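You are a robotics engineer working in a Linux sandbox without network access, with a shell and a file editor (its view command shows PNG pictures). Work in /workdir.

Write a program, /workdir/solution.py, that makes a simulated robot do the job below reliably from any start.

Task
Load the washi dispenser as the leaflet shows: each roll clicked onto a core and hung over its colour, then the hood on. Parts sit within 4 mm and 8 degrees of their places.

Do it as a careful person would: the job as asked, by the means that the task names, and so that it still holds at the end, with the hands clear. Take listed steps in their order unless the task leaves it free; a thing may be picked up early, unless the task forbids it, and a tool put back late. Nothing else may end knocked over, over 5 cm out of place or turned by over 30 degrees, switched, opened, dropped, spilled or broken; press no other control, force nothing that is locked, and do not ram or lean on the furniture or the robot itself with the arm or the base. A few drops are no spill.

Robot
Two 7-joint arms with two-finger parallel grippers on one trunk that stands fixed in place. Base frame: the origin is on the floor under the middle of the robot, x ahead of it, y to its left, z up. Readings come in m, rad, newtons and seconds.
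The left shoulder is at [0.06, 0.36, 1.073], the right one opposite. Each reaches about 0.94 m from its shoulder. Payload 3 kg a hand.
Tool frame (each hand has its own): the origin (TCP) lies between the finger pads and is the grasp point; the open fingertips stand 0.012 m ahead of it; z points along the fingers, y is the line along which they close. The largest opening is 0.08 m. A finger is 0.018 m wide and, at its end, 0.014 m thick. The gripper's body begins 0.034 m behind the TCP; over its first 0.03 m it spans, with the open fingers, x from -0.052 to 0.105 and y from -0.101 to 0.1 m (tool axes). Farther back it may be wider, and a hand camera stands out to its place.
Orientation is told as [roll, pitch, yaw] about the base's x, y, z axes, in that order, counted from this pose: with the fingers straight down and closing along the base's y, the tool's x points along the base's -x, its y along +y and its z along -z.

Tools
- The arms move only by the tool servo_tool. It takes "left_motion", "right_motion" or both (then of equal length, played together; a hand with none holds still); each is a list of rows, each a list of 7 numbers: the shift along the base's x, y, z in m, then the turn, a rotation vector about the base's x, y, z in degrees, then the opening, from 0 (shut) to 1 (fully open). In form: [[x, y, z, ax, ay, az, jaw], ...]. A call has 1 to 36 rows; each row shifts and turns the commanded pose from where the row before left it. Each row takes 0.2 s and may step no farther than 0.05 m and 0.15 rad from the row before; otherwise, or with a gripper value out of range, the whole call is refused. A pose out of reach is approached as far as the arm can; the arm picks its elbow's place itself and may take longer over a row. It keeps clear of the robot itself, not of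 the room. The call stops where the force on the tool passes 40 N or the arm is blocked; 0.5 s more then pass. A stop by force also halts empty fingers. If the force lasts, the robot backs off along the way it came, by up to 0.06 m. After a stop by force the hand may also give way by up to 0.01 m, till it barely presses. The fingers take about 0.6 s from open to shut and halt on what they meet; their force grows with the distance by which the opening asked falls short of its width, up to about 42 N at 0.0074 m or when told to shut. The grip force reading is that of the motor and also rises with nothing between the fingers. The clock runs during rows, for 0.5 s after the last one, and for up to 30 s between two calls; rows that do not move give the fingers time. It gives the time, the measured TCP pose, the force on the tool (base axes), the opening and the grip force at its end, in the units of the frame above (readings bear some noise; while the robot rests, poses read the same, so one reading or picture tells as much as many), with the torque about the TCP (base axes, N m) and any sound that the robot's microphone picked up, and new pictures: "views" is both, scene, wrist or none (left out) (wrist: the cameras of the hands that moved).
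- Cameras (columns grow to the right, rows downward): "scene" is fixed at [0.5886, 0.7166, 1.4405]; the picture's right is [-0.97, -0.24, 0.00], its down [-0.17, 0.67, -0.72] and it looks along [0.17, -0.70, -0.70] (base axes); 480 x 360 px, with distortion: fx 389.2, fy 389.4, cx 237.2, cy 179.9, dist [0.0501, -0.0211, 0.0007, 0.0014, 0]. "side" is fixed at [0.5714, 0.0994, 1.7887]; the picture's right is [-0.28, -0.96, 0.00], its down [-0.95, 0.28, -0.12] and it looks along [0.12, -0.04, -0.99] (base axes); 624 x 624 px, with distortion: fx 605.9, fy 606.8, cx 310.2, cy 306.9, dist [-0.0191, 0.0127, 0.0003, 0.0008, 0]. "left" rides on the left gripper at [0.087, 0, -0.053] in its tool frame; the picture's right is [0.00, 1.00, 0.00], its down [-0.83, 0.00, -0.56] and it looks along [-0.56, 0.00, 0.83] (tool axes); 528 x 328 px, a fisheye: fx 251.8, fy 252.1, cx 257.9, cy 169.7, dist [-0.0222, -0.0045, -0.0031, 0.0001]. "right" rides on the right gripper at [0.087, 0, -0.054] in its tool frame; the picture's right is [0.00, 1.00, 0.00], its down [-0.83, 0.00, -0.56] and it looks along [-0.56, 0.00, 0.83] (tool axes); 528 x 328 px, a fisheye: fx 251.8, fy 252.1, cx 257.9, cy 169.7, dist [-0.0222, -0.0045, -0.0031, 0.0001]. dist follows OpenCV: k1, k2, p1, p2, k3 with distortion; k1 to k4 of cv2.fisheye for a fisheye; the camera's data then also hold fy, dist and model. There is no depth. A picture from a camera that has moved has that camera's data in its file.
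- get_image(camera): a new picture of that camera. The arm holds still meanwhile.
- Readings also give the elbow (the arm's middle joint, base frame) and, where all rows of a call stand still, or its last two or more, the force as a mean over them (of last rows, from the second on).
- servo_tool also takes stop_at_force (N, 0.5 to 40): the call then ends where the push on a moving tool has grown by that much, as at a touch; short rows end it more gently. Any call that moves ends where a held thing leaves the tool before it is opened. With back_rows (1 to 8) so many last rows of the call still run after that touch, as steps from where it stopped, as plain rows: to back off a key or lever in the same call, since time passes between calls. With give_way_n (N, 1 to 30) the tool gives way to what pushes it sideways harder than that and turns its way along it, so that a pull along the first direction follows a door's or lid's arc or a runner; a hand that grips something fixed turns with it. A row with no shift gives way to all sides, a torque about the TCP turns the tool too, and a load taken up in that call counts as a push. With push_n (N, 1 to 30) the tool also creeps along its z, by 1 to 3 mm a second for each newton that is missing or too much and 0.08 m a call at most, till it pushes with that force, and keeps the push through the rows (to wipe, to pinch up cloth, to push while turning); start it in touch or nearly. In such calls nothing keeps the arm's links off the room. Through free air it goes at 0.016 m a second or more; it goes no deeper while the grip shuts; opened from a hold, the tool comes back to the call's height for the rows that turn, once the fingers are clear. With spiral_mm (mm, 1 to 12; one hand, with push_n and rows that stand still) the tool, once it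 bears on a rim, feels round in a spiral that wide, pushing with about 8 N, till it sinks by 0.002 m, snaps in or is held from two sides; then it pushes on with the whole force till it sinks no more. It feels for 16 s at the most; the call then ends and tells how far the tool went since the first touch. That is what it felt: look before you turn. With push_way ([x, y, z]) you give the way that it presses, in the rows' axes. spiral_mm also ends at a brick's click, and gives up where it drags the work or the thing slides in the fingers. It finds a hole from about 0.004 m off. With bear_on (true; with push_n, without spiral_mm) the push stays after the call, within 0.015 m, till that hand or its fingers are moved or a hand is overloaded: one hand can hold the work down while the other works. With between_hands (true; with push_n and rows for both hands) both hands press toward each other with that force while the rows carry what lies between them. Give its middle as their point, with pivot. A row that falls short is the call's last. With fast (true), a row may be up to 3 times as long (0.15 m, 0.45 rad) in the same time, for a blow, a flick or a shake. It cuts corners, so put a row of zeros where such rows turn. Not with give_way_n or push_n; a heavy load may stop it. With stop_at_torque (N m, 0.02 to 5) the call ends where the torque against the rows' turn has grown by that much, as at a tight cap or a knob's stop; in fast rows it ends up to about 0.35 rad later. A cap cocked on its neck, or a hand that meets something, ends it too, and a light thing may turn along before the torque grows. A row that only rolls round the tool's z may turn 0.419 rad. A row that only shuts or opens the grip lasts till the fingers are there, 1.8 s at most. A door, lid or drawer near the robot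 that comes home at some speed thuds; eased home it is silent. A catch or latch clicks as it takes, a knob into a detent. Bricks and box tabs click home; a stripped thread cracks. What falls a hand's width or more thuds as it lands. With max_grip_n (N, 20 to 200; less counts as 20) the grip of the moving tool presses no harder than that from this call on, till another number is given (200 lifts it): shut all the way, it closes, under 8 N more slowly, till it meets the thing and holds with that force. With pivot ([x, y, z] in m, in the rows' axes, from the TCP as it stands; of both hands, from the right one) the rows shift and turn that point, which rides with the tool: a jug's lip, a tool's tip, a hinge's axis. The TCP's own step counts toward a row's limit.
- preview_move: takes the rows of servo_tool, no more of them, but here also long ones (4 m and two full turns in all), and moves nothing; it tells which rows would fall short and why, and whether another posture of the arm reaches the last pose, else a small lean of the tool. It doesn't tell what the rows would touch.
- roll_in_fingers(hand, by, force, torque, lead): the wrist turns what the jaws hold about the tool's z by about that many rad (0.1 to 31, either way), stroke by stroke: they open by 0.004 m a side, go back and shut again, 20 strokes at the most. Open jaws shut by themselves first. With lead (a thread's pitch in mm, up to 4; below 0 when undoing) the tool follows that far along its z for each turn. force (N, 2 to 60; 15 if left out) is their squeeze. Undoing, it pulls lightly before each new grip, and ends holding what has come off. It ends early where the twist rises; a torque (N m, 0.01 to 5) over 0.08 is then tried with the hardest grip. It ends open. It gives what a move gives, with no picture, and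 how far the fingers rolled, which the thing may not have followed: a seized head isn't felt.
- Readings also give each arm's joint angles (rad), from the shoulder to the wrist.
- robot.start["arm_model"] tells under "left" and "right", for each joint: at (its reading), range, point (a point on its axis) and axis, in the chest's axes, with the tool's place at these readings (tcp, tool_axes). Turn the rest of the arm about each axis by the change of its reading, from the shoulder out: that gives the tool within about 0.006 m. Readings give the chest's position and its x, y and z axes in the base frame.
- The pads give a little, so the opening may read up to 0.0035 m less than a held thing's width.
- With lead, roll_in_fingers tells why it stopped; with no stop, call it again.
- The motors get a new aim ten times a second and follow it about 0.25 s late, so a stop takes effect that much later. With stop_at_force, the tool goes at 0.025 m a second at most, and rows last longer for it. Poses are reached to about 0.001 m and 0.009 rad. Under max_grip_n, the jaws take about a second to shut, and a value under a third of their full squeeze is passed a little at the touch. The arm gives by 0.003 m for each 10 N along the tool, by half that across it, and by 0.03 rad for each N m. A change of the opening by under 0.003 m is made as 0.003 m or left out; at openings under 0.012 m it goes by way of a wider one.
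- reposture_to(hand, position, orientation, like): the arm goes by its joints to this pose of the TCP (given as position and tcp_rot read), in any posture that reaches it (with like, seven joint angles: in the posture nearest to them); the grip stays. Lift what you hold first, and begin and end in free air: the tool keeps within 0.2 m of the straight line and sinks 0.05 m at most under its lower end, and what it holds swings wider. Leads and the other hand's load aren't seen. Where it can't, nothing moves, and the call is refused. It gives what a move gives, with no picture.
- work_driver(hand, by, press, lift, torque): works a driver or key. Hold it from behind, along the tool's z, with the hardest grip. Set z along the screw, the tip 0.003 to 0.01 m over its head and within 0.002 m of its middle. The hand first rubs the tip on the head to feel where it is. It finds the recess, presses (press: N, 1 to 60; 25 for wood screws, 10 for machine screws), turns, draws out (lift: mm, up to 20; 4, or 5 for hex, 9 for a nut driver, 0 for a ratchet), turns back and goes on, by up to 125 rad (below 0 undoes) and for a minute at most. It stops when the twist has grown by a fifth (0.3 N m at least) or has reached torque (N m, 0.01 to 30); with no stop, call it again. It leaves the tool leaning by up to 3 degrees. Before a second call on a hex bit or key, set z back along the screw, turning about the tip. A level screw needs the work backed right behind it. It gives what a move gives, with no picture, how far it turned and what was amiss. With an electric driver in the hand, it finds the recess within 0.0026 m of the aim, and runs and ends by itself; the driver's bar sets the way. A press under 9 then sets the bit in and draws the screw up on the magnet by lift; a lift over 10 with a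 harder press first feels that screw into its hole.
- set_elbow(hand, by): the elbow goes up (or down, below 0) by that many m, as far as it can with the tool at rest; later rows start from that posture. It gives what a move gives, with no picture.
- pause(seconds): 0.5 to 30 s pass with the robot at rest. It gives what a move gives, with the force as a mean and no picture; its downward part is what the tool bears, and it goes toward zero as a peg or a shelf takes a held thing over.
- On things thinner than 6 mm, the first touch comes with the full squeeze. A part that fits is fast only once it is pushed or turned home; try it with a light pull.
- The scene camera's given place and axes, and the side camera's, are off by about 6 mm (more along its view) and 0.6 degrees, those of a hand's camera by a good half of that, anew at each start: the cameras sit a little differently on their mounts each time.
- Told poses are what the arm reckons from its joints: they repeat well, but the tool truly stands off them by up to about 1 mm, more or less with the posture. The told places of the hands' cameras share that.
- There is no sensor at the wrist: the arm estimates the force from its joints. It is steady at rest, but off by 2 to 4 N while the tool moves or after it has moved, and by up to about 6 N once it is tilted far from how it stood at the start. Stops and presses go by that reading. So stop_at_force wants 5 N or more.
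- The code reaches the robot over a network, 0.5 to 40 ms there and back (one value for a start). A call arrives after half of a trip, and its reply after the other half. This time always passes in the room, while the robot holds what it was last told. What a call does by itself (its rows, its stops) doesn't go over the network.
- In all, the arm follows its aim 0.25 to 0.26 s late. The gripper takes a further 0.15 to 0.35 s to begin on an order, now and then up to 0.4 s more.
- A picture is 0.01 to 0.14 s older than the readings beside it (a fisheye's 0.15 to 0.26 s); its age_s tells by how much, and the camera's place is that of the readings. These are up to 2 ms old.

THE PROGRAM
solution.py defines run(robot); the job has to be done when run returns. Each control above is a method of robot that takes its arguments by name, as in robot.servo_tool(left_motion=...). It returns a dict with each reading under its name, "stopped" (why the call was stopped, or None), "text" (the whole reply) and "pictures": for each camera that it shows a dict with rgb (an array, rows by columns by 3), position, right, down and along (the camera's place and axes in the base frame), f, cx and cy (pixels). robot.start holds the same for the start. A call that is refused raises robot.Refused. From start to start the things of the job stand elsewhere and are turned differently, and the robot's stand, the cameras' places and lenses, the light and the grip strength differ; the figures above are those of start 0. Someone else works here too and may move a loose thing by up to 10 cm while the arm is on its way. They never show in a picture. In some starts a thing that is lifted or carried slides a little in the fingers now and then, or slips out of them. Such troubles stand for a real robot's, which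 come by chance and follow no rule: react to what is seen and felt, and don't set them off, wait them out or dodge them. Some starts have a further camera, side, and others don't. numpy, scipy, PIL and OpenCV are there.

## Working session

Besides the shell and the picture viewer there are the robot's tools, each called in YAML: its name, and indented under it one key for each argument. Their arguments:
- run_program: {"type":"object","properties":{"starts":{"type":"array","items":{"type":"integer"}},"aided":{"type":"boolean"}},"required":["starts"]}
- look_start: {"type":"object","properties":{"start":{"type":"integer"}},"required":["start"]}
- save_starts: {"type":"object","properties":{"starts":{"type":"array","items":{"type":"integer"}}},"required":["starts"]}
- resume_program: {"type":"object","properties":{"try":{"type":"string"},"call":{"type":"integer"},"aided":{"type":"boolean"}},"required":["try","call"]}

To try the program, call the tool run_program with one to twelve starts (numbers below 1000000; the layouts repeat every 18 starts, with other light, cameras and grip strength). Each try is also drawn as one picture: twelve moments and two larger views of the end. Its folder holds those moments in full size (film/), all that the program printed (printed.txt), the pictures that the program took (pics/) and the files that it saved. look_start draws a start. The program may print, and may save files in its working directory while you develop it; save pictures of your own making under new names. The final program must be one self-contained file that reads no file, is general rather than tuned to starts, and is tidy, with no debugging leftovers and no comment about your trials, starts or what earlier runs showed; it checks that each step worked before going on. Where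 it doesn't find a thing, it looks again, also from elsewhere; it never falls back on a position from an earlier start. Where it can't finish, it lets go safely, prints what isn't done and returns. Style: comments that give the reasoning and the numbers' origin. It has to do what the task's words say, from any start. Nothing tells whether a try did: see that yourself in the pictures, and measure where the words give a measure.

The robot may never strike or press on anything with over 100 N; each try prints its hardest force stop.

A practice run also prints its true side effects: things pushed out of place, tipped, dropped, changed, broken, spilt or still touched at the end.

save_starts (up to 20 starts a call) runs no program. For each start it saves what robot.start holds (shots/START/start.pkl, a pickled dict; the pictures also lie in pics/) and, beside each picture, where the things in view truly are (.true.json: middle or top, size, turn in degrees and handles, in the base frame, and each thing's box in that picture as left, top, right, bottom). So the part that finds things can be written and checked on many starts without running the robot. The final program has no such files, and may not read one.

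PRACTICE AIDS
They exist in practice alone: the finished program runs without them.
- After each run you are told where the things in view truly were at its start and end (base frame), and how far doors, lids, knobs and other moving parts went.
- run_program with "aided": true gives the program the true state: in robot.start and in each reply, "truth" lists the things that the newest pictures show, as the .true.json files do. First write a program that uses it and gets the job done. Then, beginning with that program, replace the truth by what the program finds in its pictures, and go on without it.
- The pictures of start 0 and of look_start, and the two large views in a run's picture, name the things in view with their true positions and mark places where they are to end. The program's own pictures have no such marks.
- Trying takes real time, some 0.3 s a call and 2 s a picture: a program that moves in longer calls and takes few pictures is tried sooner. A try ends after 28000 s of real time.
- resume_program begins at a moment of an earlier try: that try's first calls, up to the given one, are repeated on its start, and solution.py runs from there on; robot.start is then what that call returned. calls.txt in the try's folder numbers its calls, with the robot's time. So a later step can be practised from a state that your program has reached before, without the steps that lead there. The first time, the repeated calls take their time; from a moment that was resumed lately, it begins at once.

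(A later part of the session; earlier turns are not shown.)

View /workdir/runs/044_start5004/film.png

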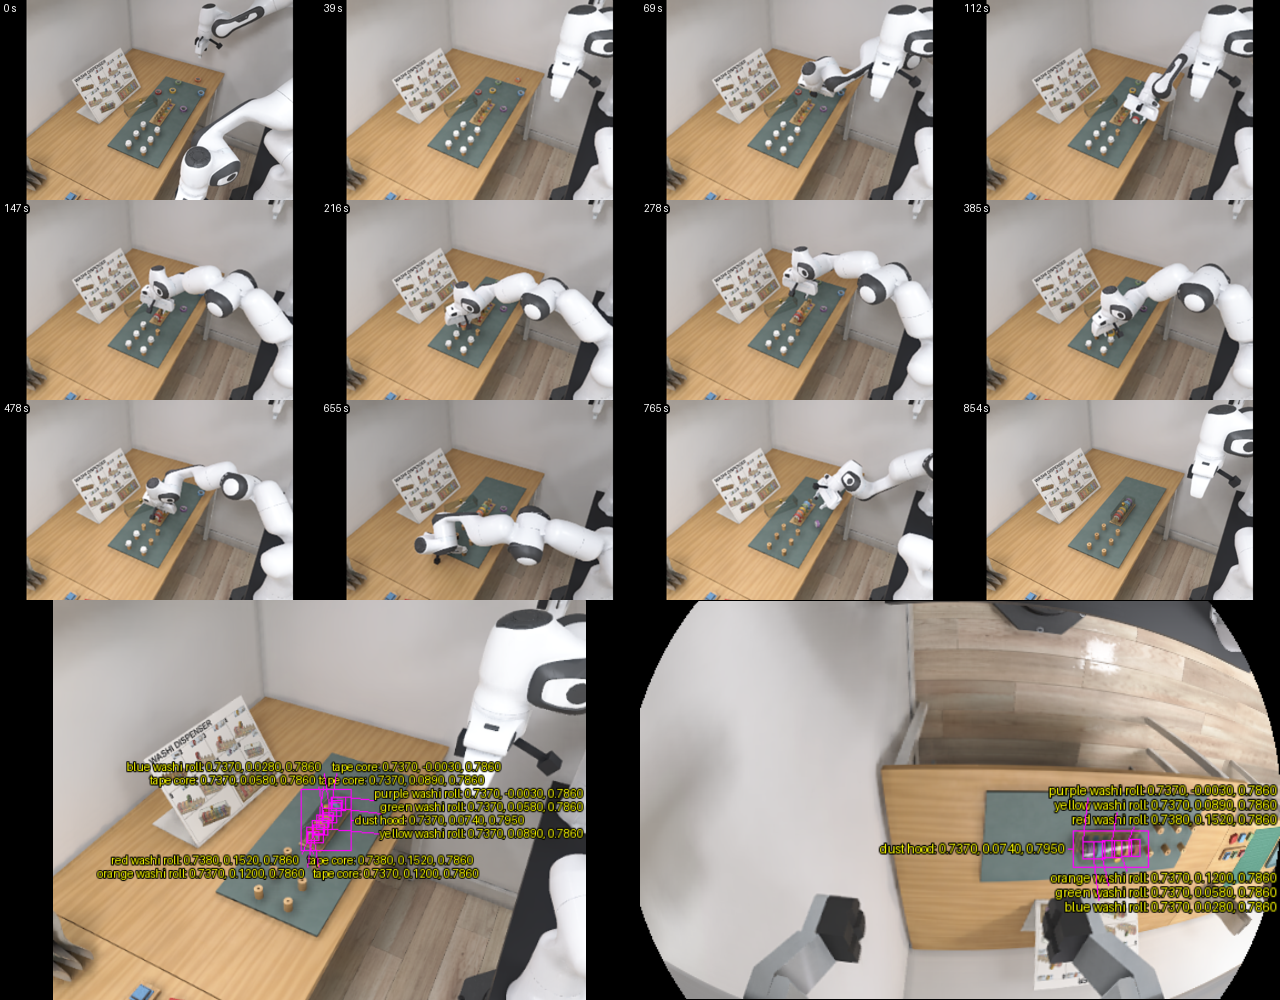

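```bash
cd /workdir && head -c 2500 runs/044_start5005/calls.txt; echo; echo ......; for d in runs/044_start*; do echo $d $(wc -l < $d/calls.txt) "last: $(tail -1 $d/calls.txt | cut -c1-80)" "printed: $(wc -c < $d/printed.txt)"; done; cat ss.sh; cat build.sh; ls dev src v
```

```text
1 1.6 s servo_tool
2 3.1 s servo_tool
3 3.1 s get_image
4 3.2 s get_image
5 6.2 s servo_tool
6 8.3 s reposture_to
7 11.5 s servo_tool
8 11.5 s get_image
9 14.3 s servo_tool
10 14.3 s get_image
11 17.4 s servo_tool
12 17.4 s get_image
13 21.3 s servo_tool
14 21.3 s get_image
15 22.8 s servo_tool
16 25.9 s reposture_to
17 27.5 s servo_tool
18 27.5 s get_image
19 30.6 s servo_tool
20 30.6 s get_image
21 32.1 s servo_tool
22 35.3 s reposture_to
23 40.9 s servo_tool
24 40.9 s get_image
25 43.5 s servo_tool
26 43.5 s get_image
27 46.6 s servo_tool
28 46.6 s get_image
29 50.5 s servo_tool
30 50.5 s get_image
31 54.2 s servo_tool
32 54.2 s get_image
33 57.3 s servo_tool
34 57.3 s get_image
35 68.1 s servo_tool
36 68.1 s get_image
37 69.6 s servo_tool
38 71.1 s servo_tool
39 72.9 s servo_tool
40 80.0 s servo_tool
41 80.0 s get_image
42 81.5 s servo_tool
43 83.2 s servo_tool
44 84.6 s servo_tool
45 85.3 s servo_tool
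46 86.5 s servo_tool
47 88.0 s servo_tool
48 89.3 s servo_tool
49 92.2 s servo_tool
50 94.5 s reposture_to
51 96.2 s servo_tool
52 96.2 s get_image
53 97.5 s servo_tool
54 99.0 s servo_tool
55 100.8 s servo_tool
56 107.2 s servo_tool
57 107.2 s get_image
58 108.7 s servo_tool
59 110.1 s servo_tool
60 111.5 s servo_tool
61 112.4 s servo_tool
62 113.7 s servo_tool
63 115.8 s servo_tool
64 119.0 s reposture_to
65 120.7 s servo_tool
66 120.7 s get_image
67 122.2 s servo_tool
68 123.7 s servo_tool
69 125.3 s servo_tool
70 128.4 s servo_tool
71 128.4 s get_image
72 129.9 s servo_tool
73 132.2 s servo_tool
74 133.6 s servo_tool
75 134.7 s servo_tool
76 136.0 s servo_tool
77 136.0 s get_image
78 139.1 s servo_tool
79 142.2 s reposture_to
80 143.6 s servo_tool
81 147.0 s reposture_to
82 148.8 s servo_tool
83 148.8 s get_image
84 150.2 s servo_tool
85 151.8 s servo_tool
86 153.6 s servo_tool
87 160.8 s servo_tool
88 160.8 s get_image
89 162.3 s servo_tool
90 164.0 s servo_tool
91 165.2 s servo_tool
92 166.0 s servo_tool
93 167.4 s servo_tool
94 168.3 s servo_tool
95 169.6 s servo_tool
96 172.0 s servo_tool
97 174.3 s reposture_to
98 175.4 s servo_tool
99 178.7 s reposture_to
100 180.4 s servo_tool
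101 180.4 s get_image
102 181.9 s servo_tool
103 183.4 s servo_tool
104 185.1 s servo_tool
105 192.2 s servo_tool
106 192.2 s get_image
107 193.7 s servo_tool
108 195.0 s servo_tool
109 196.5 s servo_tool
110 197.6 s servo_tool
111 198.9 s servo_tool
112 200.9 s servo_tool
113 204.3 s reposture_to
114 211.9 s servo_tool
115 211.9 s get_image
116 213.7 s servo_tool
117 21
......
runs/044_start5004 447 last: 447 853.9 s reposture_to printed: 0
runs/044_start5005 339 last: 339 596.2 s reposture_to printed: 0
runs/044_start5006 390 last: 390 702.1 s reposture_to printed: 0
runs/044_start5007 348 last: 348 648.8 s reposture_to printed: 0
runs/044_start5008 412 last: 412 779.7 s reposture_to printed: 0
runs/044_start5009 368 last: 368 693.0 s reposture_to printed: 0
runs/044_start5010 391 last: 391 723.5 s reposture_to printed: 0
runs/044_start5011 347 last: 347 640.5 s reposture_to printed: 0
runs/044_start5012 340 last: 340 634.4 s reposture_to printed: 0
runs/044_start5013 348 last: 348 626.2 s reposture_to printed: 0
runs/044_start5014 370 last: 370 688.6 s reposture_to printed: 0
runs/044_start5015 348 last: 348 661.7 s reposture_to printed: 0
#!/bin/bash
for d in $(ls -dv /workdir/runs/$1_*); do echo "== $(basename $d)"; grep -E "STATE|STRESS|PLAN.*(left|right)|pick failed|missing after|at 40 N|play .* 1 aim|NOGRIP" $d/log.txt | awk '/STRESS/{printf "\n%s |", substr($3,1,1); next} /STATE/{$1="";$2="";$3="";$4="";printf " S%s", $0; next} /NOGRIP/{if(n!=NR-1)printf " NOGRIP"; n=NR; next} /PLAN/{printf " <%s>",substr($7,1,7); next} /pick failed/{printf " pf"; next} /at 40 N/{printf " 40N"; next} /play/{for(i=1;i<=NF;i++) if($i=="w") printf " w%.0f",$(i+1)*1000; next} {printf " LOST"}' | tr -s ' ' | grep -E "\] tilt [3-9][0-9]|40N|NOGRIP|\|$" | cut -c1-${2:-330}; done
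#!/bin/bash
cd /workdir
cat src/a_head.py src/b_arm.py src/c_vision.py src/d_things.py src/e_plan.py src/f_eyes.py src/g_job.py > v/clean.py
if [ "$1" = clean ]; then cp v/clean.py solution.py; else cat v/clean.py dev/log.py $@ > solution.py; fi
python -m py_compile solution.py && wc -l v/clean.py
dev:
base.py
base2.py
cam.py
collect.py
colstat.py
e1.py
e2.py
e3.py
e4.py
ed.py
eyes_true.py
fit1.py
force.py
he0.npy
kin.py
log.py
mock.py
mont.py
obs.py
r3008.py
r5a.py
r5b.py
rect0.py
resume5.py
stress.py
stress_disp.py
stress_hood.py
vis.py
vis2.py
zoom.py

src:
a_head.py
b_arm.py
c_vision.py
d_things.py
e_plan.py
f_eyes.py
g_job.py

v:
a.png
a.txt
aided_skeleton.py
all.txt
b.png
b.txt
bak1
bak2
bak3
bak4
bak5
bak6
bak7
bak8
before_wrap.py
c.png
c0.txt
c1.txt
c20.png
c21.png
cal_006_start0.pkl
cal_006_start1.pkl
cal_006_start2.pkl
cal_006_start3.pkl
cal_006_start4.pkl
cal_006_start5.pkl
cal_009_start24.pkl
cal_009_start25.pkl
cal_009_start26.pkl
cal_009_start27.pkl
cal_009_start28.pkl
cal_009_start29.pkl
cal_009_start30.pkl
cal_009_start31.pkl
cal_009_start33.pkl
cal_009_start34.pkl
cal_009_start35.pkl
clean.py
col.pkl
cov1.py
cov2.py
cov3.py
cov4.py
cov_0.pkl
cov_1.pkl
e1.py
e2.py
e3.py
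e4.py
e5.py
e_vision_old.py
ed1.py
ed2.py
ed3.py
final_candidate1.py
final_candidate2.py
final_candidate3.py
flange.pkl
hoods.pkl
hoodset.pkl
hoodset.py
inhand.pkl
m.png
m0.png
m1.png
m2.png
m2022.png
mocksol.py
o1.txt
o2.txt
o3.txt
o4.txt
p0.txt
p1.txt
p2.txt
p3.txt
p4.txt
p5.txt
s0.txt
s0_old.txt
s1.txt
s1_old.txt
sim.py
sol_010.py
t.py
t1.py
t10.py
t11.py
t12.py
t13.py
t14.py
t2.py
t20.py
t21.py
t3.py
t4.py
t5.py
t6.py
t7.py
t8.py
t9.py
wrap.py
x1.py
x2.py
x3.py
x4.py
```

```bash
cd /workdir && sed -n 1,330p solution.py
```

```text
"""Loads the washi dispenser: six rolls, each clicked onto a core and hung over its colour, then the hood.

A roll lies flat and has to end upright, but hand and camera only clear the board within about 45 degrees of
straight down. So the quarter turn is made in two halves: the roll is pressed onto a core, taken again with the hand
leaning one way, stood on its rim with the hand leaning the other way, and taken from above to be hung. Every step
starts from what the hand cameras show of the roll, so one that was moved or has slipped is taken up where it is.

Poses are 4 x 4 matrices in the base frame; lengths are in metres, angles in degrees unless they are joint angles.
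"""
from dataclasses import dataclass, replace
from itertools import permutations

import cv2
import numpy as np
from scipy.spatial.transform import Rotation

# ---------------------------------------------------------------------------------------------------------------------
# Sizes of the parts, measured in close pictures of them. Where the parts are is found anew in every run.
# ---------------------------------------------------------------------------------------------------------------------
MM = 0.001
COLOURS = ("red", "orange", "yellow", "green", "blue", "purple")    # the leaflet's order, and that of the bays

BOARD_HALF = (155 * MM, 360 * MM)       # half its depth and half its length
BOARD_THICK = 9 * MM

# Roll and core share one frame: the origin in the roll's middle, z along the axle, away from the core's flange.
ROLL_R, ROLL_HALF = 22.15 * MM, 7.6 * MM
CARD_R = 16.7 * MM                      # of the white card ring inside the tape
FLANGE_R, FLANGE_Z = 17.55 * MM, -9.15 * MM
HUB_R, HUB_TOP = 14.7 * MM, 8 * MM
PIN_R, PIN_Z = 2.9 * MM, 14.2 * MM      # the axle pins end this far from the middle
POST_R, POST_TOP = 12 * MM, 32 * MM     # above the board
SEAT_Z = 41 * MM                        # middle of a core on its post, above the board

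# Dispenser frame: the origin under its middle, y along it toward the red end, the colour patches on the -x side.
PLATE = (37 * MM, 106.5 * MM, 7 * MM)   # half width, half length, height of the top
PLINTH = (28.65 * MM, 98.5 * MM, 12 * MM)
UPRIGHT = (12 * MM, 5.5 * MM, 47 * MM)
BAY_PITCH = 31.2 * MM
BAY_Y = (2.5 - np.arange(6)) * BAY_PITCH
AXLE_Z = 37.4 * MM
PATCH_X, PATCH_HALF = -17.7 * MM, 9 * MM

# Hood frame: the origin in the knob's head, y along the hood.
HOOD_HALF, HOOD_WALL = np.array([32.8, 102.1]) * MM, 2 * MM
HOOD_FOOT, HOOD_ROOF = -72.5 * MM, -12.8 * MM
KNOB_R, KNOB_Z, STEM_R = 9.65 * MM, (-5 * MM, 6.5 * MM), 5.8 * MM


class Unfinished(Exception):
    """The job cannot be carried on."""


# ---------------------------------------------------------------------------------------------------------------------
# Poses and shapes
# ---------------------------------------------------------------------------------------------------------------------
X, Y, Z = np.eye(3)
DOWN = np.diag([-1.0, 1.0, -1.0, 1.0])      # the tool at zero roll, pitch and yaw


def shift(position):
    pose = np.eye(4)
    pose[:3, 3] = position
    return pose


def spin(axis, degrees):
    pose = np.eye(4)
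    pose[:3, :3] = cv2.Rodrigues(np.asarray(axis, float) * np.radians(degrees))[0]
    return pose


def raised(pose, height):
    """One pose or many, moved straight up."""
    pose = np.array(pose)
    pose[..., 2, 3] += height
    return pose


def apply(pose, points):
    """Points (n x 3) of the frame `pose` in the outer frame; with many poses, for each of them."""
    return points @ np.swapaxes(pose[..., :3, :3], -1, -2) + pose[..., None, :3, 3]


def upright(position, azimuth=0.0, tilt=0.0):
    """A frame whose z leans by `tilt` toward `azimuth`; its y stays level."""
    return shift(position) @ spin(Z, azimuth) @ spin(Y, tilt)


def around(position, axis):
    """The frame of a round thing from its middle and its axis."""
    return upright(position, np.degrees(np.arctan2(axis[1], axis[0])), angle(axis, Z))


def aligned(frame, position, axis):
    """The frame moved to the position and tipped, by the least turn, so that its z is the axis."""
    frame = spin(unit(np.cross(frame[:3, 2], axis)), angle(frame[:3, 2], axis)) @ frame
    frame[:3, 3] = position
    return frame


def unit(vectors):
    return vectors / (np.linalg.norm(vectors, axis=-1, keepdims=True) + 1e-12)


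def angle(a, b):
    return np.degrees(np.arctan2(np.linalg.norm(np.cross(a, b), axis=-1), np.sum(a * b, axis=-1)))


def distance(a, b):
    return np.linalg.norm(a[..., :3, 3] - b[..., :3, 3], axis=-1)


def rotation_between(a, b):
    """The rotation vector (rad, outer axes) that turns pose a into pose b."""
    turn = b[..., :3, :3] @ np.swapaxes(a[..., :3, :3], -1, -2)
    return Rotation.from_matrix(turn.reshape(-1, 3, 3)).as_rotvec().reshape(turn.shape[:-1])


def turn_between(a, b):
    return np.degrees(np.linalg.norm(rotation_between(a, b), axis=-1))


def blend(a, b, shares):
    """The poses at these shares of the straight way from a to b."""
    shares = np.asarray(shares, float)[:, None]
    poses = np.tile(a, (len(shares), 1, 1))
    poses[:, :3, 3] += shares * (b[:3, 3] - a[:3, 3])
    poses[:, :3, :3] = Rotation.from_rotvec(shares * rotation_between(a, b)).as_matrix() @ a[:3, :3]
    return poses


def grid(*axes):
    """All combinations of the values, one a row."""
    return np.stack(np.meshgrid(*axes, indexing="ij"), axis=-1).reshape(-1, len(axes))


def span(half, step):
    """Values about `step` apart from -half to half, 0 among them."""
    return np.linspace(-half, half, 2 * round(half / step) + 1)


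def box(half, *heights):
    """The corners of a rectangle about the z axis, at each of the heights."""
    return grid((-half[0], half[0]), (-half[1], half[1]), heights)


def drum(radius, *heights, count=48):
    """Points on a circle about the z axis, at each of the heights."""
    turn, z = grid(np.arange(count) * 2 * np.pi / count, heights).T
    return np.stack([radius * np.cos(turn), radius * np.sin(turn), z], axis=1)


def block(frame, half_x, half_y, top, radius=0.0):
    """An upright obstacle with rounded corners under the frame, `top` higher than its origin."""
    yaw = np.arctan2(-frame[0, 1], frame[1, 1])
    return frame[0, 3], frame[1, 3], yaw, half_x, half_y, radius, frame[2, 3] + top


def clearance(points, blocks):
    """The least gap between sets of points (... x n x 3) and the blocks."""
    least = np.full(points.shape[:-2], np.inf)
    for x, y, yaw, half_x, half_y, radius, top in blocks:
        dx, dy, c, s = points[..., 0] - x, points[..., 1] - y, np.cos(yaw), np.sin(yaw)
        u, v = np.abs(dx * c + dy * s) - half_x + radius, np.abs(dy * c - dx * s) - half_y + radius
        beside = np.hypot(np.maximum(u, 0), np.maximum(v, 0)) + np.minimum(np.maximum(u, v), 0) - radius
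        least = np.minimum(least, np.maximum(beside, points[..., 2] - top).min(axis=-1))
    return least


# ---------------------------------------------------------------------------------------------------------------------
# The arms
# ---------------------------------------------------------------------------------------------------------------------
FULL_OPENING = 80 * MM
ROW_STEP, ROW_TURN, ROWS_A_CALL = 45 * MM, 0.14, 36     # a little inside servo_tool's limits for a row


class Chain:
    """The kinematics of one arm, from robot.start["arm_model"]. All methods take many postures or poses at once."""

    def __init__(self, start, side):
        model = start["arm_model"][side]
        chest = shift(start["chest position"])
        chest[:3, :3] = np.transpose(start["chest axes"])
        self.rest = np.array(model["at"])
        self.low, self.high = np.transpose(model["range"])
        self.points = apply(chest, np.array(model["point"]))
        axes = np.array(model["axis"]) @ chest[:3, :3].T
        self.axes = axes / np.linalg.norm(axes, axis=1, keepdims=True)
        self.skews = np.cross(np.eye(3)[None], self.axes[:, None])
        tool = shift(model["tcp"])
        tool[:3, :3] = Rotation.from_matrix(np.transpose(model["tool_axes"])).as_matrix()
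        self.tool = chest @ tool

    def forward(self, q):
        """The tool's pose, and the point and axis of every joint."""
        frame = np.tile(np.eye(4), (len(q), 1, 1))
        joint = frame.copy()
        points, axes = np.empty((2, len(q), 7, 3))
        for i, (point, skew) in enumerate(zip(self.points, self.skews)):
            points[:, i] = frame[:, :3, :3] @ point + frame[:, :3, 3]
            axes[:, i] = frame[:, :3, :3] @ self.axes[i]
            change = (q[:, i] - self.rest[i])[:, None, None]
            joint[:, :3, :3] = np.eye(3) + np.sin(change) * skew + (1 - np.cos(change)) * (skew @ skew)
            joint[:, :3, 3] = point - joint[:, :3, :3] @ point
            frame = frame @ joint
        return frame @ self.tool, points, axes

    def step(self, q, goals, wish=0.0):
        """One least-squares step toward the goals; `wish` is followed as far as it leaves the tool at rest."""
        tool, points, axes = self.forward(q)
        error = np.hstack([goals[:, :3, 3] - tool[:, :3, 3], rotation_between(tool, goals)])
        columns = np.concatenate([np.cross(axes, tool[:, None, :3, 3] - points), axes], axis=2)
        jacobian = np.swapaxes(columns, 1, 2)
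        wish = np.broadcast_to(wish, q.shape)
        rest = error[..., None] - jacobian @ wish[..., None]
        change = wish + (columns @ np.linalg.solve(jacobian @ columns + 2e-4 * np.eye(6), rest))[..., 0]
        return q + change * np.minimum(1, 0.4 / (np.abs(change).max(axis=1, keepdims=True) + 1e-9))

    def margin(self, q, goals):
        """How far (rad) the nearest joint is from its limit; -1 where the posture misses its goal."""
        tool = self.forward(q)[0]
        reached = (distance(tool, goals) < 1.5 * MM) & (np.linalg.norm(rotation_between(tool, goals), axis=1) < 0.01)
        room = np.minimum(q - self.low, self.high - q)
        room[:, 3] = np.minimum(room[:, 3], q[:, 3] - 0.55)     # the elbow is straight at 0.47 rad
        return np.where(reached, room.min(axis=1), -1.0)

    def solve(self, goals):
        """A comfortable posture for each goal, and its margin: the elbow up and all joints away from their limits."""
        q = np.tile(self.rest, (len(goals), 1))
        middle, half = (self.low + self.high) / 2, (self.high - self.low) / 2
        for count in range(24):
            # The last joint turns about the tool's z, so it is set outright; this picks its turn within the range.
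            tool, _, axes = self.forward(q)
            x_now, x_goal = tool[:, :3, 0], goals[:, :3, 0]
            twist = np.arctan2(np.sum(np.cross(x_now, x_goal) * axes[:, 6], axis=1), np.sum(x_now * x_goal, axis=1))
            q[:, 6] = (q[:, 6] + twist - middle[6] + np.pi) % (2 * np.pi) + middle[6] - np.pi
            wish = -0.6 * ((q - middle) / half) ** 7
            wish[:, 2] -= 0.3 * q[:, 2]
            q = np.clip(self.step(q, goals, wish if count < 20 else 0.0), self.low, self.high)
        return q, self.margin(q, goals)

    def follow(self, q, path):
        """The postures along a path of poses, and the least margin. The servo, too, takes the least joint motion."""
        postures = []
        for goal in path:
            q = self.step(self.step(q[None], goal[None]), goal[None])[0]
            postures.append(q)
        postures = np.array(postures)
        return postures, self.margin(postures, path).min()

    def moved(self, q, goal):
        """The posture that q becomes when the tool goes straight to the goal."""
        return self.follow(q, way(self.forward(q[None])[0][0], [goal]))[0][-1]

    def spheres(self, q):
        """Middles (postures x 11 x 3) and radii of balls that cover the arm from the upper arm to the hand."""
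        tool, points, _ = self.forward(q)
        shoulder, elbow, wrist = points[:, 1], points[:, 3], points[:, 5]
        along = [(shoulder + elbow) / 2] + [elbow + share * (wrist - elbow) for share in (0, 0.25, 0.5, 0.75, 1)]
        hand = apply(tool, np.array([[0, 0, -200], [0, 0, -110], [0, 65, -65], [0, -65, -65], [70, 0, -65]]) * MM)
        middles = np.concatenate([np.stack(along, axis=1), hand], axis=1)
        return middles, np.array([90, 100, 85, 80, 85, 90, 65, 55, 55, 55, 50]) * MM


def way(start, stops, step=ROW_STEP):
    """Poses one row apart that go through the stops in straight lines, easing in and out of each."""
    poses = []
    for stop in stops:
        size = max(distance(start, stop) / step, np.linalg.norm(rotation_between(start, stop)) / ROW_TURN)
        if size > 1e-4:
            time = np.linspace(0, 1, int(np.ceil(1.5 * size)) + 1)[1:]      # the easing peaks at 1.5 times the mean
            poses.extend(blend(start, stop, time * time * (3 - 2 * time)))
        start = stop
    return np.array(poses or [start])


class Arm:
    """One arm. Rows count from the commanded pose, which no reading tells, so `aim` keeps track of it."""

    def __init__(self, robot, side):
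        self.robot, self.side = robot, side
        self.chain = Chain(robot.start, side)
        self.read(robot.start)
        self.aim = self.pose
        self.opening = min(self.width, FULL_OPENING)
        self.mount = None       # the hand camera's pose in the tool frame ...
        self.gains = np.ones(3, np.float32)     # ... and its white balance

    def read(self, reply):
        self.pose = shift(reply[self.side + "_position"])
        self.pose[:3, :3] = Rotation.from_euler("xyz", reply[self.side + "_tcp_rot"]).as_matrix() @ DOWN[:3, :3]
        self.q = np.array(reply[self.side + "_joint angles"])
        self.width = reply[self.side + "_grip_width"]
        self.stopped = reply["stopped"]
        self.text = reply["text"]

    def play(self, poses, **options):
        """Runs the poses as rows. Returns False if a call was stopped."""
        for first in range(0, len(poses), ROWS_A_CALL):
            part = poses[first:first + ROWS_A_CALL]
            before = np.concatenate([self.aim[None], part[:-1]])
            rows = np.column_stack([part[:, :3, 3] - before[:, :3, 3], np.degrees(rotation_between(before, part)),
                                    np.full(len(part), self.opening / FULL_OPENING)])
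            self.read(self.robot.servo_tool(**{self.side + "_motion": rows.tolist()}, **options))
            self.aim = self.pose if self.stopped else part[-1]      # a stop draws the command back to the tool
            if self.stopped:
                return False
        return True

    def move(self, *stops, step=ROW_STEP):
        """Goes through free air and comes to rest. Returns whether it arrived."""
        for _ in range(2):
            poses = way(self.aim, stops, step)
            if not self.play(np.concatenate([poses, poses[-1:], poses[-1:]])):      # two still rows to settle
                return False
            turned = np.linalg.norm(rotation_between(self.pose, self.aim))
            if distance(self.pose, self.aim) < 2.5 * MM and turned < 0.02:
                # The tool rests within 1 mm of the command, by chance on either side: a share of the gap is real.
                self.aim = blend(self.aim, self.pose, [0.3])[0]
                return True
            self.aim, stops = self.pose, stops[-1:]
        return False

    def feel(self, goal, force):
        """Goes slowly toward the goal until the push has grown by `force`. Returns whether it met something."""
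        return not self.play(way(self.aim, [goal]), stop_at_force=force)

    def seek_hole(self):
        """From resting on a rim, feels round for the hole and pushes home."""
```

```bash
cd /workdir && sed -n 330,760p solution.py
```

```text
        """From resting on a rim, feels round for the hole and pushes home."""
        self.play(np.array([self.aim] * 2), push_n=25, push_way=[0, 0, -1], spiral_mm=4)
        self.aim = self.pose

    def jaws(self, opening):
        self.opening = opening
        self.play(self.aim[None])

    def reposture(self, goal, like):
        """Goes by the joints, into the posture nearest to `like`. Returns whether it arrived."""
        orientation = Rotation.from_matrix(goal[:3, :3] @ DOWN[:3, :3]).as_euler("xyz")
        try:
            self.read(self.robot.reposture_to(hand=self.side, position=goal[:3, 3].tolist(),
                                              orientation=orientation.tolist(), like=like.tolist()))
        except self.robot.Refused:
            return False
        self.aim = self.pose
        return not self.stopped


# ---------------------------------------------------------------------------------------------------------------------
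# Pictures: what colour a pixel is, where an outline runs, and the pose that puts the outline there
# ---------------------------------------------------------------------------------------------------------------------
# log(R/G) and log(B/G) of the materials under white light, read from pictures of them. The hood's knob is "yellow".
CHROMA = {"white": (0, 0), "board": (-0.125, -0.06), "wood": (0.16, -0.345),
          "red": (0.68, -0.085), "orange": (0.42, -0.32), "yellow": (0.17, -0.68),
          "green": (-0.155, -0.29), "blue": (-0.305, 0.18), "purple": (0.245, 0.28)}
WIDE, NARROW = (6, 4, 3, 2, 1.5), (3, 2, 1.5)       # how many pixels off an edge is sought, round by round


class View:
    """One picture of a hand camera."""

    def __init__(self, arm, picture):
        self.arm, self.tool, self.width, self.lens = arm, arm.pose, arm.width, picture
        self.rgb = cv2.GaussianBlur(picture["rgb"].astype(np.float32), (0, 0), 0.6)
        # The lens lights a circle of 1.05 rad about its axis; within it, the fingers hide what lies behind them.
        self.clear = np.zeros(self.rgb.shape[:2], np.float32)
        cv2.circle(self.clear, (round(picture["cx"]), round(picture["cy"])), round(0.99 * picture["f"]), 1, -1)
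        self.clear[:2] = self.clear[-18:] = 0
        for side in (-1, 1):
            pad = grid((-10, 10), (-1, 18), (13.5, -14))
            link = grid((-14, 14), (14, 38), (-8, -36))
            for finger in (pad, link):
                self.cover(apply(self.tool, (finger * MM + arm.width / 2 * Y) * (1, side, 1)))
        self.balance()

    def cover(self, points):
        """Marks what these points surround as hidden."""
        cv2.fillConvexPoly(self.clear, cv2.convexHull(self.project(points).round().astype(np.int32)), 0)

    def balance(self):
        """Takes the camera's colour cast out. `shares` then tells how well each pixel fits each material."""
        log = np.log(self.rgb * self.arm.gains + 4)
        chroma = log[..., ::2] - log[..., 1:2]
        fits = []
        for own in np.float32(list(CHROMA.values())):
            # Glare pales a colour and shade deepens it, by about a third; its hue stays.
            depth = np.clip(chroma @ own / (own @ own + 1e-9), 0.72, 1.8)
            fits.append(np.exp(-np.sum((chroma - depth[..., None] * own) ** 2, axis=-1) / (2 * 0.06 ** 2)))
        self.shares = dict(zip(CHROMA, fits / (np.sum(fits, axis=0) + 0.01)))
        # A clear wall has no colour, but dims what is behind it by a tenth or so: only steps in this layer count.
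        self.shares["glass"] = -6 * log.mean(axis=-1)

    @property
    def camera(self):
        return self.tool @ self.arm.mount

    def project(self, points, camera=None):
        """The pixels of points, by OpenCV's fisheye model."""
        camera = self.camera if camera is None else camera
        local = (points - camera[:3, 3]) @ camera[:3, :3]
        off_axis = np.hypot(local[..., 0], local[..., 1]) + 1e-12
        theta = np.minimum(np.arctan2(off_axis, local[..., 2]), 1.5)
        scale = theta * np.polyval([*self.lens["dist"][::-1], 1], theta ** 2) / off_axis
        lens = self.lens
        return local[..., :2] * scale[..., None] * (lens["f"], lens["fy"]) + (lens["cx"], lens["cy"])

    @staticmethod
    def read(layer, pixels):
        """The values of a picture-sized layer at the pixels (at least two axes of them); 0 outside."""
        where = pixels.reshape(len(pixels), -1, 2).astype(np.float32)
        return cv2.remap(layer, where, None, cv2.INTER_LINEAR).reshape(pixels.shape[:-1] + layer.shape[2:])

    def shows(self, points, blocks=()):
        """Which of the points are in the picture and behind neither the hand nor any of the blocks."""
        shown = self.read(self.clear, self.project(points)[None])[0] > 0.99
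        if blocks:
            sight = unit(self.camera[:3, 3] - points)[:, None] * np.arange(2, 90, 4)[:, None] * MM
            shown &= clearance(points[:, None] + sight, blocks) > 0
        return shown

    def scale(self, point):
        """The length that one pixel spans at the point."""
        return np.linalg.norm(point - self.camera[:3, 3]) / self.lens["f"]


@dataclass
class Part:
    """A convex part of a thing. The parts of one thing are stacked along its z."""
    corners: np.ndarray
    material: str
    side: int = 1               # 1: the material lies inside the outline, -1: outside
    skirt: float = 0.0          # a side wall this high lies under it, whose foot could be taken for the outline


def along_ring(ring, spacing):
    """Evenly spaced points on a closed line, and the way along it at each."""
    steps = np.roll(ring, -1, axis=0) - ring
    ends = np.cumsum(np.linalg.norm(steps, axis=1))
    count = int(np.clip(ends[-1] / spacing, 8, 200))
    at = (np.arange(count) + 0.5) * ends[-1] / count
    index = np.searchsorted(ends, at)
    along = unit(steps[index])
    return ring[index] + steps[index] - along * (ends[index] - at)[:, None], along


def outlines(parts, view, pose, spacing):
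    """The stretches of outline where the camera should see a material end, `spacing` pixels from point to point.

    Yields the material, the points, the way along the outline and the way toward the material, in the base frame.
    """
    eye = (view.camera[:3, 3] - pose[:3, 3]) @ pose[:3, :3]
    # Of stacked parts, one can only hide those that lie farther along z from the eye.
    parts = sorted(parts, key=lambda part: max(part.corners[:, 2].min() - eye[2], eye[2] - part.corners[:, 2].max()))
    rings, walls = [], []
    for part in parts:
        rays = part.corners - eye
        local = rays @ around(eye, unit(rays).mean(axis=0))[:3, :3]
        ring = cv2.convexHull(np.float32(1e3 * local[:, :2] / local[:, 2:]), returnPoints=False).ravel()
        rings.append(part.corners[ring])
        walls.append(unit(np.cross(rays[ring], np.roll(rays[ring], -1, axis=0))))
    pixel = view.scale(pose[:3, 3])
    for rank, part in enumerate(parts):
        points, along = along_ring(rings[rank], spacing * pixel)
        inward = part.side * unit(np.cross(points - eye, along))
        stretches = {}
        open_ = part.skirt * inward[:, 2] < 0.6 * pixel
        for other_rank, other in enumerate(parts):
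            # Outlines less than two pixels apart blur into one, so neither of them is used.
            inside = (unit(points - eye) @ walls[other_rank].T).min(axis=1) * view.lens["f"]
            if other.material == "glass":
                open_ &= (inside > 2) | (other_rank >= rank)        # it hides nothing
            elif other is not part:
                if other_rank > rank and other.material != part.material:
                    stretches[other.material] = stretches.get(other.material, False) | open_ & (inside > 2)
                open_ &= inside < -2
        stretches[None] = open_
        for behind, chosen in stretches.items():
            # Shade greys the white parts, so a colour next to them tells their outline better.
            material, side = (behind, -1) if behind and part.material == "white" else (part.material, 1)
            if chosen.any():
                axes = pose[:3, :3].T
                yield material, apply(pose, points[chosen]), along[chosen] @ axes, side * inward[chosen] @ axes


def scan(parts, views, poses, shifts, gap, count=1):
    """Tries each pose at each shift. Returns the `count` poses, each at its best shift, that explain most outline.

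    The two sides of an outline are read `gap` away from it, so that is how finely the tries have to be spaced.
    """
    scores = np.zeros((len(poses), len(shifts)))
    for score, pose in zip(scores, poses):
        for view in views:
            for material, points, _, inward in outlines(parts, view, pose, 9):
                inner, outer = (view.project(points + side * gap * inward + shifts[:, None]) for side in (1, -1))
                contrast = view.read(view.shares[material], inner) - view.read(view.shares[material], outer)
                score += np.sum((np.clip(contrast, -1, 1) - 0.1) * view.read(view.clear, outer), axis=1)
    return [shift(shifts[scores[best].argmax()]) @ poses[best] for best in np.argsort(-scores.max(axis=1))[:count]]


@dataclass
class Edges:
    """Where one view shows the outline of a thing: each point of the thing lies on a line normal . pixel = level."""
    view: View
    points: np.ndarray      # in the thing's frame
    normals: np.ndarray
    levels: np.ndarray
    shown: int              # how many points of the outline were in sight, found or not ...
    total: int              # ... and how many it has

    def misses(self, pose, camera=None):
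        return np.sum(self.view.project(apply(pose, self.points), camera) * self.normals, axis=1) - self.levels


def find_edges(parts, view, pose, reach, blocks):
    """Looks `reach` pixels to either side of the outline for the sharpest change of colour where a material ends."""
    across = np.arange(-reach - 2, reach + 2.1, 0.5)
    found, shown, total = [np.empty((0, 6))], 0, 0
    for material, points, along, inward in outlines(parts, view, pose, 3.5):
        total += len(points)
        usable = view.shows(points, blocks)
        points, along, inward = points[usable], along[usable], inward[usable]
        if not len(points):
            continue
        shown += len(points)
        pixels = view.project(points)
        tangents = unit(view.project(points + 1e-4 * along) - pixels)
        normals = tangents[:, ::-1] * (1, -1)
        normals *= np.sign(np.sum(normals * (view.project(points + 1e-4 * inward) - pixels), axis=1))[:, None]
        strip = (pixels[:, None, None] + normals[:, None, None] * across[:, None, None]
                 + tangents[:, None, None] * np.array([[-1.2], [0], [1.2]]))
        colour, share = (view.read(layer, strip).mean(axis=2) for layer in (view.rgb, view.shares[material]))
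        change = np.linalg.norm(colour[:, 4:-2] - colour[:, 2:-4], axis=-1)     # one sample more than `ends` each way
        ends = np.clip(share[:, 8:] - share[:, :-8], 0, 0.6)
        peaks = (change[:, 1:-1] >= change[:, :-2]) & (change[:, 1:-1] > change[:, 2:])
        rating = peaks * (ends > 0.2) * ends * change[:, 1:-1] * np.exp(-0.5 * (across[4:-4] / reach) ** 2)
        rows = np.flatnonzero(rating.max(axis=1) > 0)
        best = rating[rows].argmax(axis=1)
        before, peak, after = (change[rows, best + step] for step in range(3))
        offset = across[best + 4] + 0.25 * (before - after) / (before - 2 * peak + after)   # the top of a parabola
        found.append(np.column_stack([(points[rows] - pose[:3, 3]) @ pose[:3, :3], normals[rows],
                                      np.sum(pixels[rows] * normals[rows], axis=1) + offset]))
    found = np.vstack(found)
    return Edges(view, found[:, :3], found[:, 3:5], found[:, 5], shown, total)


def nudge(change):
    """A small motion: a shift in m and a rotation vector in degrees."""
    pose = shift(change[:3])
    pose[:3, :3] = cv2.Rodrigues(np.radians(change[3:]))[0]
    return pose


def settle(misses, values, tolerance):
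    """Gauss-Newton steps toward values that make the misses (pixels) small. Each value is in units of its own prior
    spread about 0; a miss counts less and less past `tolerance`, as it is then likely another thing's edge."""
    for _ in range(3):
        now = misses(values)
        slopes = np.array([misses(values + step) - now for step in 1e-3 * np.eye(len(values))]) / 1e-3
        weighted = slopes / (tolerance ** 2 + now ** 2 + now ** 4 / (4 * tolerance ** 2))
        values = values - np.linalg.solve(weighted @ slopes.T + np.eye(len(values)), weighted @ now + values)
    return values


@dataclass
class Sighting:
    pose: np.ndarray
    agreement: float        # the share of the outline in sight that was found where the pose has it
    sight: float            # the share of the outline that was in sight
    evidence: float         # points found, less half of those missed


def fit(parts, views, guess, spread, blocks=(), reaches=WIDE):
    """Refines a pose. `spread` says how far it may be off along (mm) and about (degrees) each of its own axes."""
    spread = np.multiply(spread, (MM, MM, MM, 1, 1, 1))
    values = np.zeros(6)

    def misses(trial):
        return np.concatenate([[], *(each.misses(guess @ nudge(trial * spread)) for each in edges)])

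    for reach in reaches:
        edges = [find_edges(parts, view, guess @ nudge(values * spread), reach, blocks) for view in views]
        values = settle(misses, values, 0.4 * reach)
    shown, total = sum(each.shown for each in edges), sum(each.total for each in edges)
    hits = np.sum(np.abs(misses(values)) < 1.2)
    evidence = hits - (shown - hits) / 2
    return Sighting(guess @ nudge(values * spread), hits / max(shown, 1), shown / max(total, 1), evidence)


def best_fit(parts, views, guesses, spread, blocks=(), reaches=WIDE):
    sightings = [fit(parts, views, guess, spread, blocks, reaches) for guess in guesses]
    return max(sightings, key=lambda found: found.evidence)


# ---------------------------------------------------------------------------------------------------------------------
# The things: how each looks, what room it takes and how it is held
# ---------------------------------------------------------------------------------------------------------------------
BOARD_PARTS = [Part(box(BOARD_HALF, 0, -BOARD_THICK), "wood", side=-1)]
FLANGE = Part(drum(FLANGE_R, FLANGE_Z, -ROLL_HALF), "white")
CORE_PARTS = [FLANGE, Part(drum(HUB_R, -ROLL_HALF, HUB_TOP), "white")]
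KNOB_PARTS = [Part(drum(KNOB_R, *KNOB_Z), "yellow"), Part(drum(STEM_R, HOOD_ROOF, KNOB_Z[0]), "yellow")]


class Thing:
    """Something loose. While it is missing, `pose` is None and `last` tells where to begin looking.

    A search begins with patches of `material` about `radius` in size at each of the `heights` over the floor, the
    likeliest first. `spread` is how far a guess may be off (see fit), `sure` the agreement that settles the matter.
    """
    pose = last = None
    placed = False

    def lose(self, pose=None):
        self.last, self.pose, self.placed = (self.pose if pose is None else pose)[:3, 3], None, False

    def measure(self, views, blocks):
        """The best sighting within 16 mm of where the thing should be."""
        shifted = scan(self.parts(), views, [self.pose], grid(span(0.016, 0.002), span(0.016, 0.002), (0,)), 2 * MM)
        return best_fit(self.parts(), views, [self.pose, *shifted], self.spread, blocks)


class Dispenser(Thing):
    name = "dispenser"
    material, radius, heights = "wood", PLATE[1], (PLATE[2],)
    spread, sure = (3, 3, 0.3, 0, 0, 2), 0.5

    @staticmethod
    def parts():
        patches = [Part(box((PATCH_HALF, PATCH_HALF), PLINTH[2]) + (PATCH_X, y, 0), colour)
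                   for colour, y in zip(COLOURS, BAY_Y)]
        return [Part(box(PLATE, PLATE[2]), "wood", skirt=PLATE[2]), *patches]

    def guesses(self, views, point, thorough):
        poses = [upright(point - PLATE[2] * Z, yaw) for yaw in range(0, 360, 4)]
        return scan(self.parts(), views, poses, grid(span(0.03, 0.005), span(0.04, 0.005), (0,)), 5 * MM)

    @staticmethod
    def uprights(pose):
        return block(pose, UPRIGHT[0], 3 * BAY_PITCH + UPRIGHT[1], UPRIGHT[2])

    def blocks(self):
        return [block(self.pose, *PLATE[:2], PLINTH[2]), self.uprights(self.pose)]


class Roll(Thing):
    # It may lie, stand, sit on a post, or have fallen on the bays or on the hood.
    radius, heights = 27 * MM, np.array([9, 22, 41, 58, 72]) * MM
    spread, sure = (4, 4, 4, 8, 8, 0), 0.65
    symmetry, turn_cost = 10, 0         # any of the hand's turns will do
    hover = 48 * MM         # held this far over its place, it hides neither a core nor a bay

    def __init__(self, colour):
        self.material, self.name = colour, colour + " roll"
        self.cored = False

    def parts(self, width=np.inf):
        tape = drum(ROLL_R, -ROLL_HALF, ROLL_HALF)
        cards = [drum(CARD_R, side * (ROLL_HALF + 0.01 * MM)) for side in (1, -1)]
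        if self.cored:
            pins = [drum(PIN_R, HUB_TOP, PIN_Z), drum(PIN_R, -PIN_Z, FLANGE_Z)]
            return [Part(tape, self.material), FLANGE, *(Part(corners, "white") for corners in [cards[0], *pins])]
        # Without a core the roll goes oval in a grip of that width, along y. The pads make it read 1.5 mm short.
        oval = (1, min(1, (width + 1.5 * MM) / (2 * ROLL_R)), 1)
        return [Part(tape * oval, self.material), *(Part(corners * oval, "white") for corners in cards)]

    def guesses(self, views, point, thorough):
        tilts = range(0, 181 if self.cored else 91, 18) if thorough or self.cored else (0, 15)
        poses = [upright(point, azimuth, tilt) for tilt in tilts
                 for azimuth in np.linspace(0, 360, 1 + round(15 * np.sin(np.radians(tilt))), endpoint=False)]
        shifts = grid(span(0.015, 0.003), span(0.015, 0.003), span(0.006, 0.006))
        return scan(self.parts(), views, poses, shifts, 2.5 * MM, count=3)

    def measure(self, views, blocks):
        found = super().measure(views, blocks)
        # The flange's side is known from the post, until the roll has once gone missing. Edge-on it doesn't show.
        facing = max(abs(unit(view.camera[:3, 3] - found.pose[:3, 3]) @ found.pose[:3, 2]) for view in views)
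        if self.cored and self.last is not None and facing > 0.3:
            flipped = fit(self.parts(), views, found.pose @ spin(X, 180), self.spread, blocks)
            if flipped.evidence > 1.1 * abs(found.evidence):
                return flipped
        return found

    def in_hand(self, view, held):
        """The pads centre a roll and square it up; it can only slide and turn in their plane."""
        parts = self.parts(view.width)
        guess = view.tool @ shift(held[:3, 3] * (1, 0, 1)) @ spin(Y, np.degrees(np.arctan2(held[0, 2], held[2, 2])))
        if abs(guess[2, 2]) > 0.7 and view.camera[2, 3] < guess[2, 3] - ROLL_HALF:
            # Its underside is in shade and takes on the colour of the ground, so from below it would be mismeasured.
            found = Sighting(guess, 0, 0, 0)
        else:
            shifts = grid(span(0.014, 0.002), (0,), span(0.014, 0.002)) @ view.tool[:3, :3].T
            others = scan(parts, [view], [guess @ spin(Y, turn) for turn in span(24, 4)], shifts, 1.5 * MM, count=4)
            found = best_fit(parts, [view], [guess, *others], self.spread)
        view.cover(apply(found.pose, parts[0].corners))
        return found

    def outline(self):
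        pins = [(0, 0, -PIN_Z), (0, 0, PIN_Z)] if self.cored else np.empty((0, 3))
        return np.vstack([drum(ROLL_R, -ROLL_HALF, ROLL_HALF, count=12), pins])

    def blocks(self):
        frame = around(self.pose[:3, 3], self.pose[:3, 2])
        cos, sin = abs(frame[2, 2]), abs(frame[2, 0])
        half_x = ROLL_R * cos + (ROLL_HALF + MM) * sin
        top = (self.outline() @ frame[2, :3]).max()
        return [block(frame, half_x, ROLL_R, top, min(half_x, ROLL_R) * cos)]

    @staticmethod
    def over_ground(scene, frames, points):
        """How high the points are over what the fingertips must not touch, and which way is up."""
        ground = scene.floor_height(points, margin=4 * MM)
        for step, margin in zip(scene.dispenser.blocks(), (4 * MM, 2.5 * MM)):
            ground = np.where(clearance(points[..., None, :] * (1, 1, 0), [step]) < margin, step[-1] + MM, ground)
        return points[..., 2] - ground, Z

    @staticmethod
    def nearest_like(target, pose):
        """Of the poses that come to the same as the target, the one least turned from `pose`."""
        return aligned(pose, target[:3, 3], target[:3, 2])


class Hood(Thing):
    name = "hood"
    material, radius, heights = "yellow", 13 * MM, np.array([73, 90, 110, 130, 55, 35]) * MM     # of its knob
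    spread, sure = (3, 3, 3, 2, 4, 2), 0.5
    symmetry, turn_cost = 180, 2        # with the jaws along its length, the camera sees both its ends
    hover = 65 * MM         # its rim is then 12 mm over the hung rolls

    @staticmethod
    def parts(width=None):
        # The eye looks through two walls, but through only one where it sees out of the open bottom.
        rim = HOOD_FOOT + 1.2 * MM      # where the rounded edge shows
        return [Part(box(HOOD_HALF, rim, HOOD_ROOF), "glass"), Part(box(HOOD_HALF - HOOD_WALL, rim), "glass", side=-1),
                *KNOB_PARTS]

    @staticmethod
    def knob(views, point):
        pose, = scan(KNOB_PARTS, views, [shift(point)], grid(*[span(0.012, 0.002)] * 3), 2 * MM)
        return fit(KNOB_PARTS, views, pose, (3, 3, 3, 0, 0, 0))

    def guesses(self, views, point, thorough):
        knob = self.knob(views, point)
        if knob.agreement < 0.3:
            return []
        # It stands, at most with one side off the board; only after a fall can it lean on something or lie.
        guesses = self.turned(views[:2], knob.pose, grid(range(-90, 90, 2), (0,), span(8, 2)), 2.5 * MM)
        if thorough:
            guesses += self.turned(views[:2], knob.pose, grid(range(-90, 90, 6), span(24, 12), span(90, 10)), 6 * MM)
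        # Of the true knob's outline 0.7 or more is found; the yellow roll or a picture of a knob matches half at most.
        knobs = [fit(KNOB_PARTS, views, guess, (3, 3, 3, 0, 0, 0)) for guess in guesses]
        return [knob.pose for knob in knobs if knob.agreement > 0.55]

    def turned(self, views, pose, turns, gap):
        """Of these turns (about z, x and y) of the pose, the three that fit the walls best."""
        poses = [pose @ spin(Z, yaw) @ spin(X, nod) @ spin(Y, tilt) for yaw, nod, tilt in turns]
        return scan(self.parts()[:2], views, poses, np.zeros((1, 3)), gap, count=3)

    def measure(self, views, blocks):
        """The faint edge of a clear wall is easily taken for the board's, so the knob alone gives the place."""
        knob = self.knob(views, self.pose[:3, 3])
```

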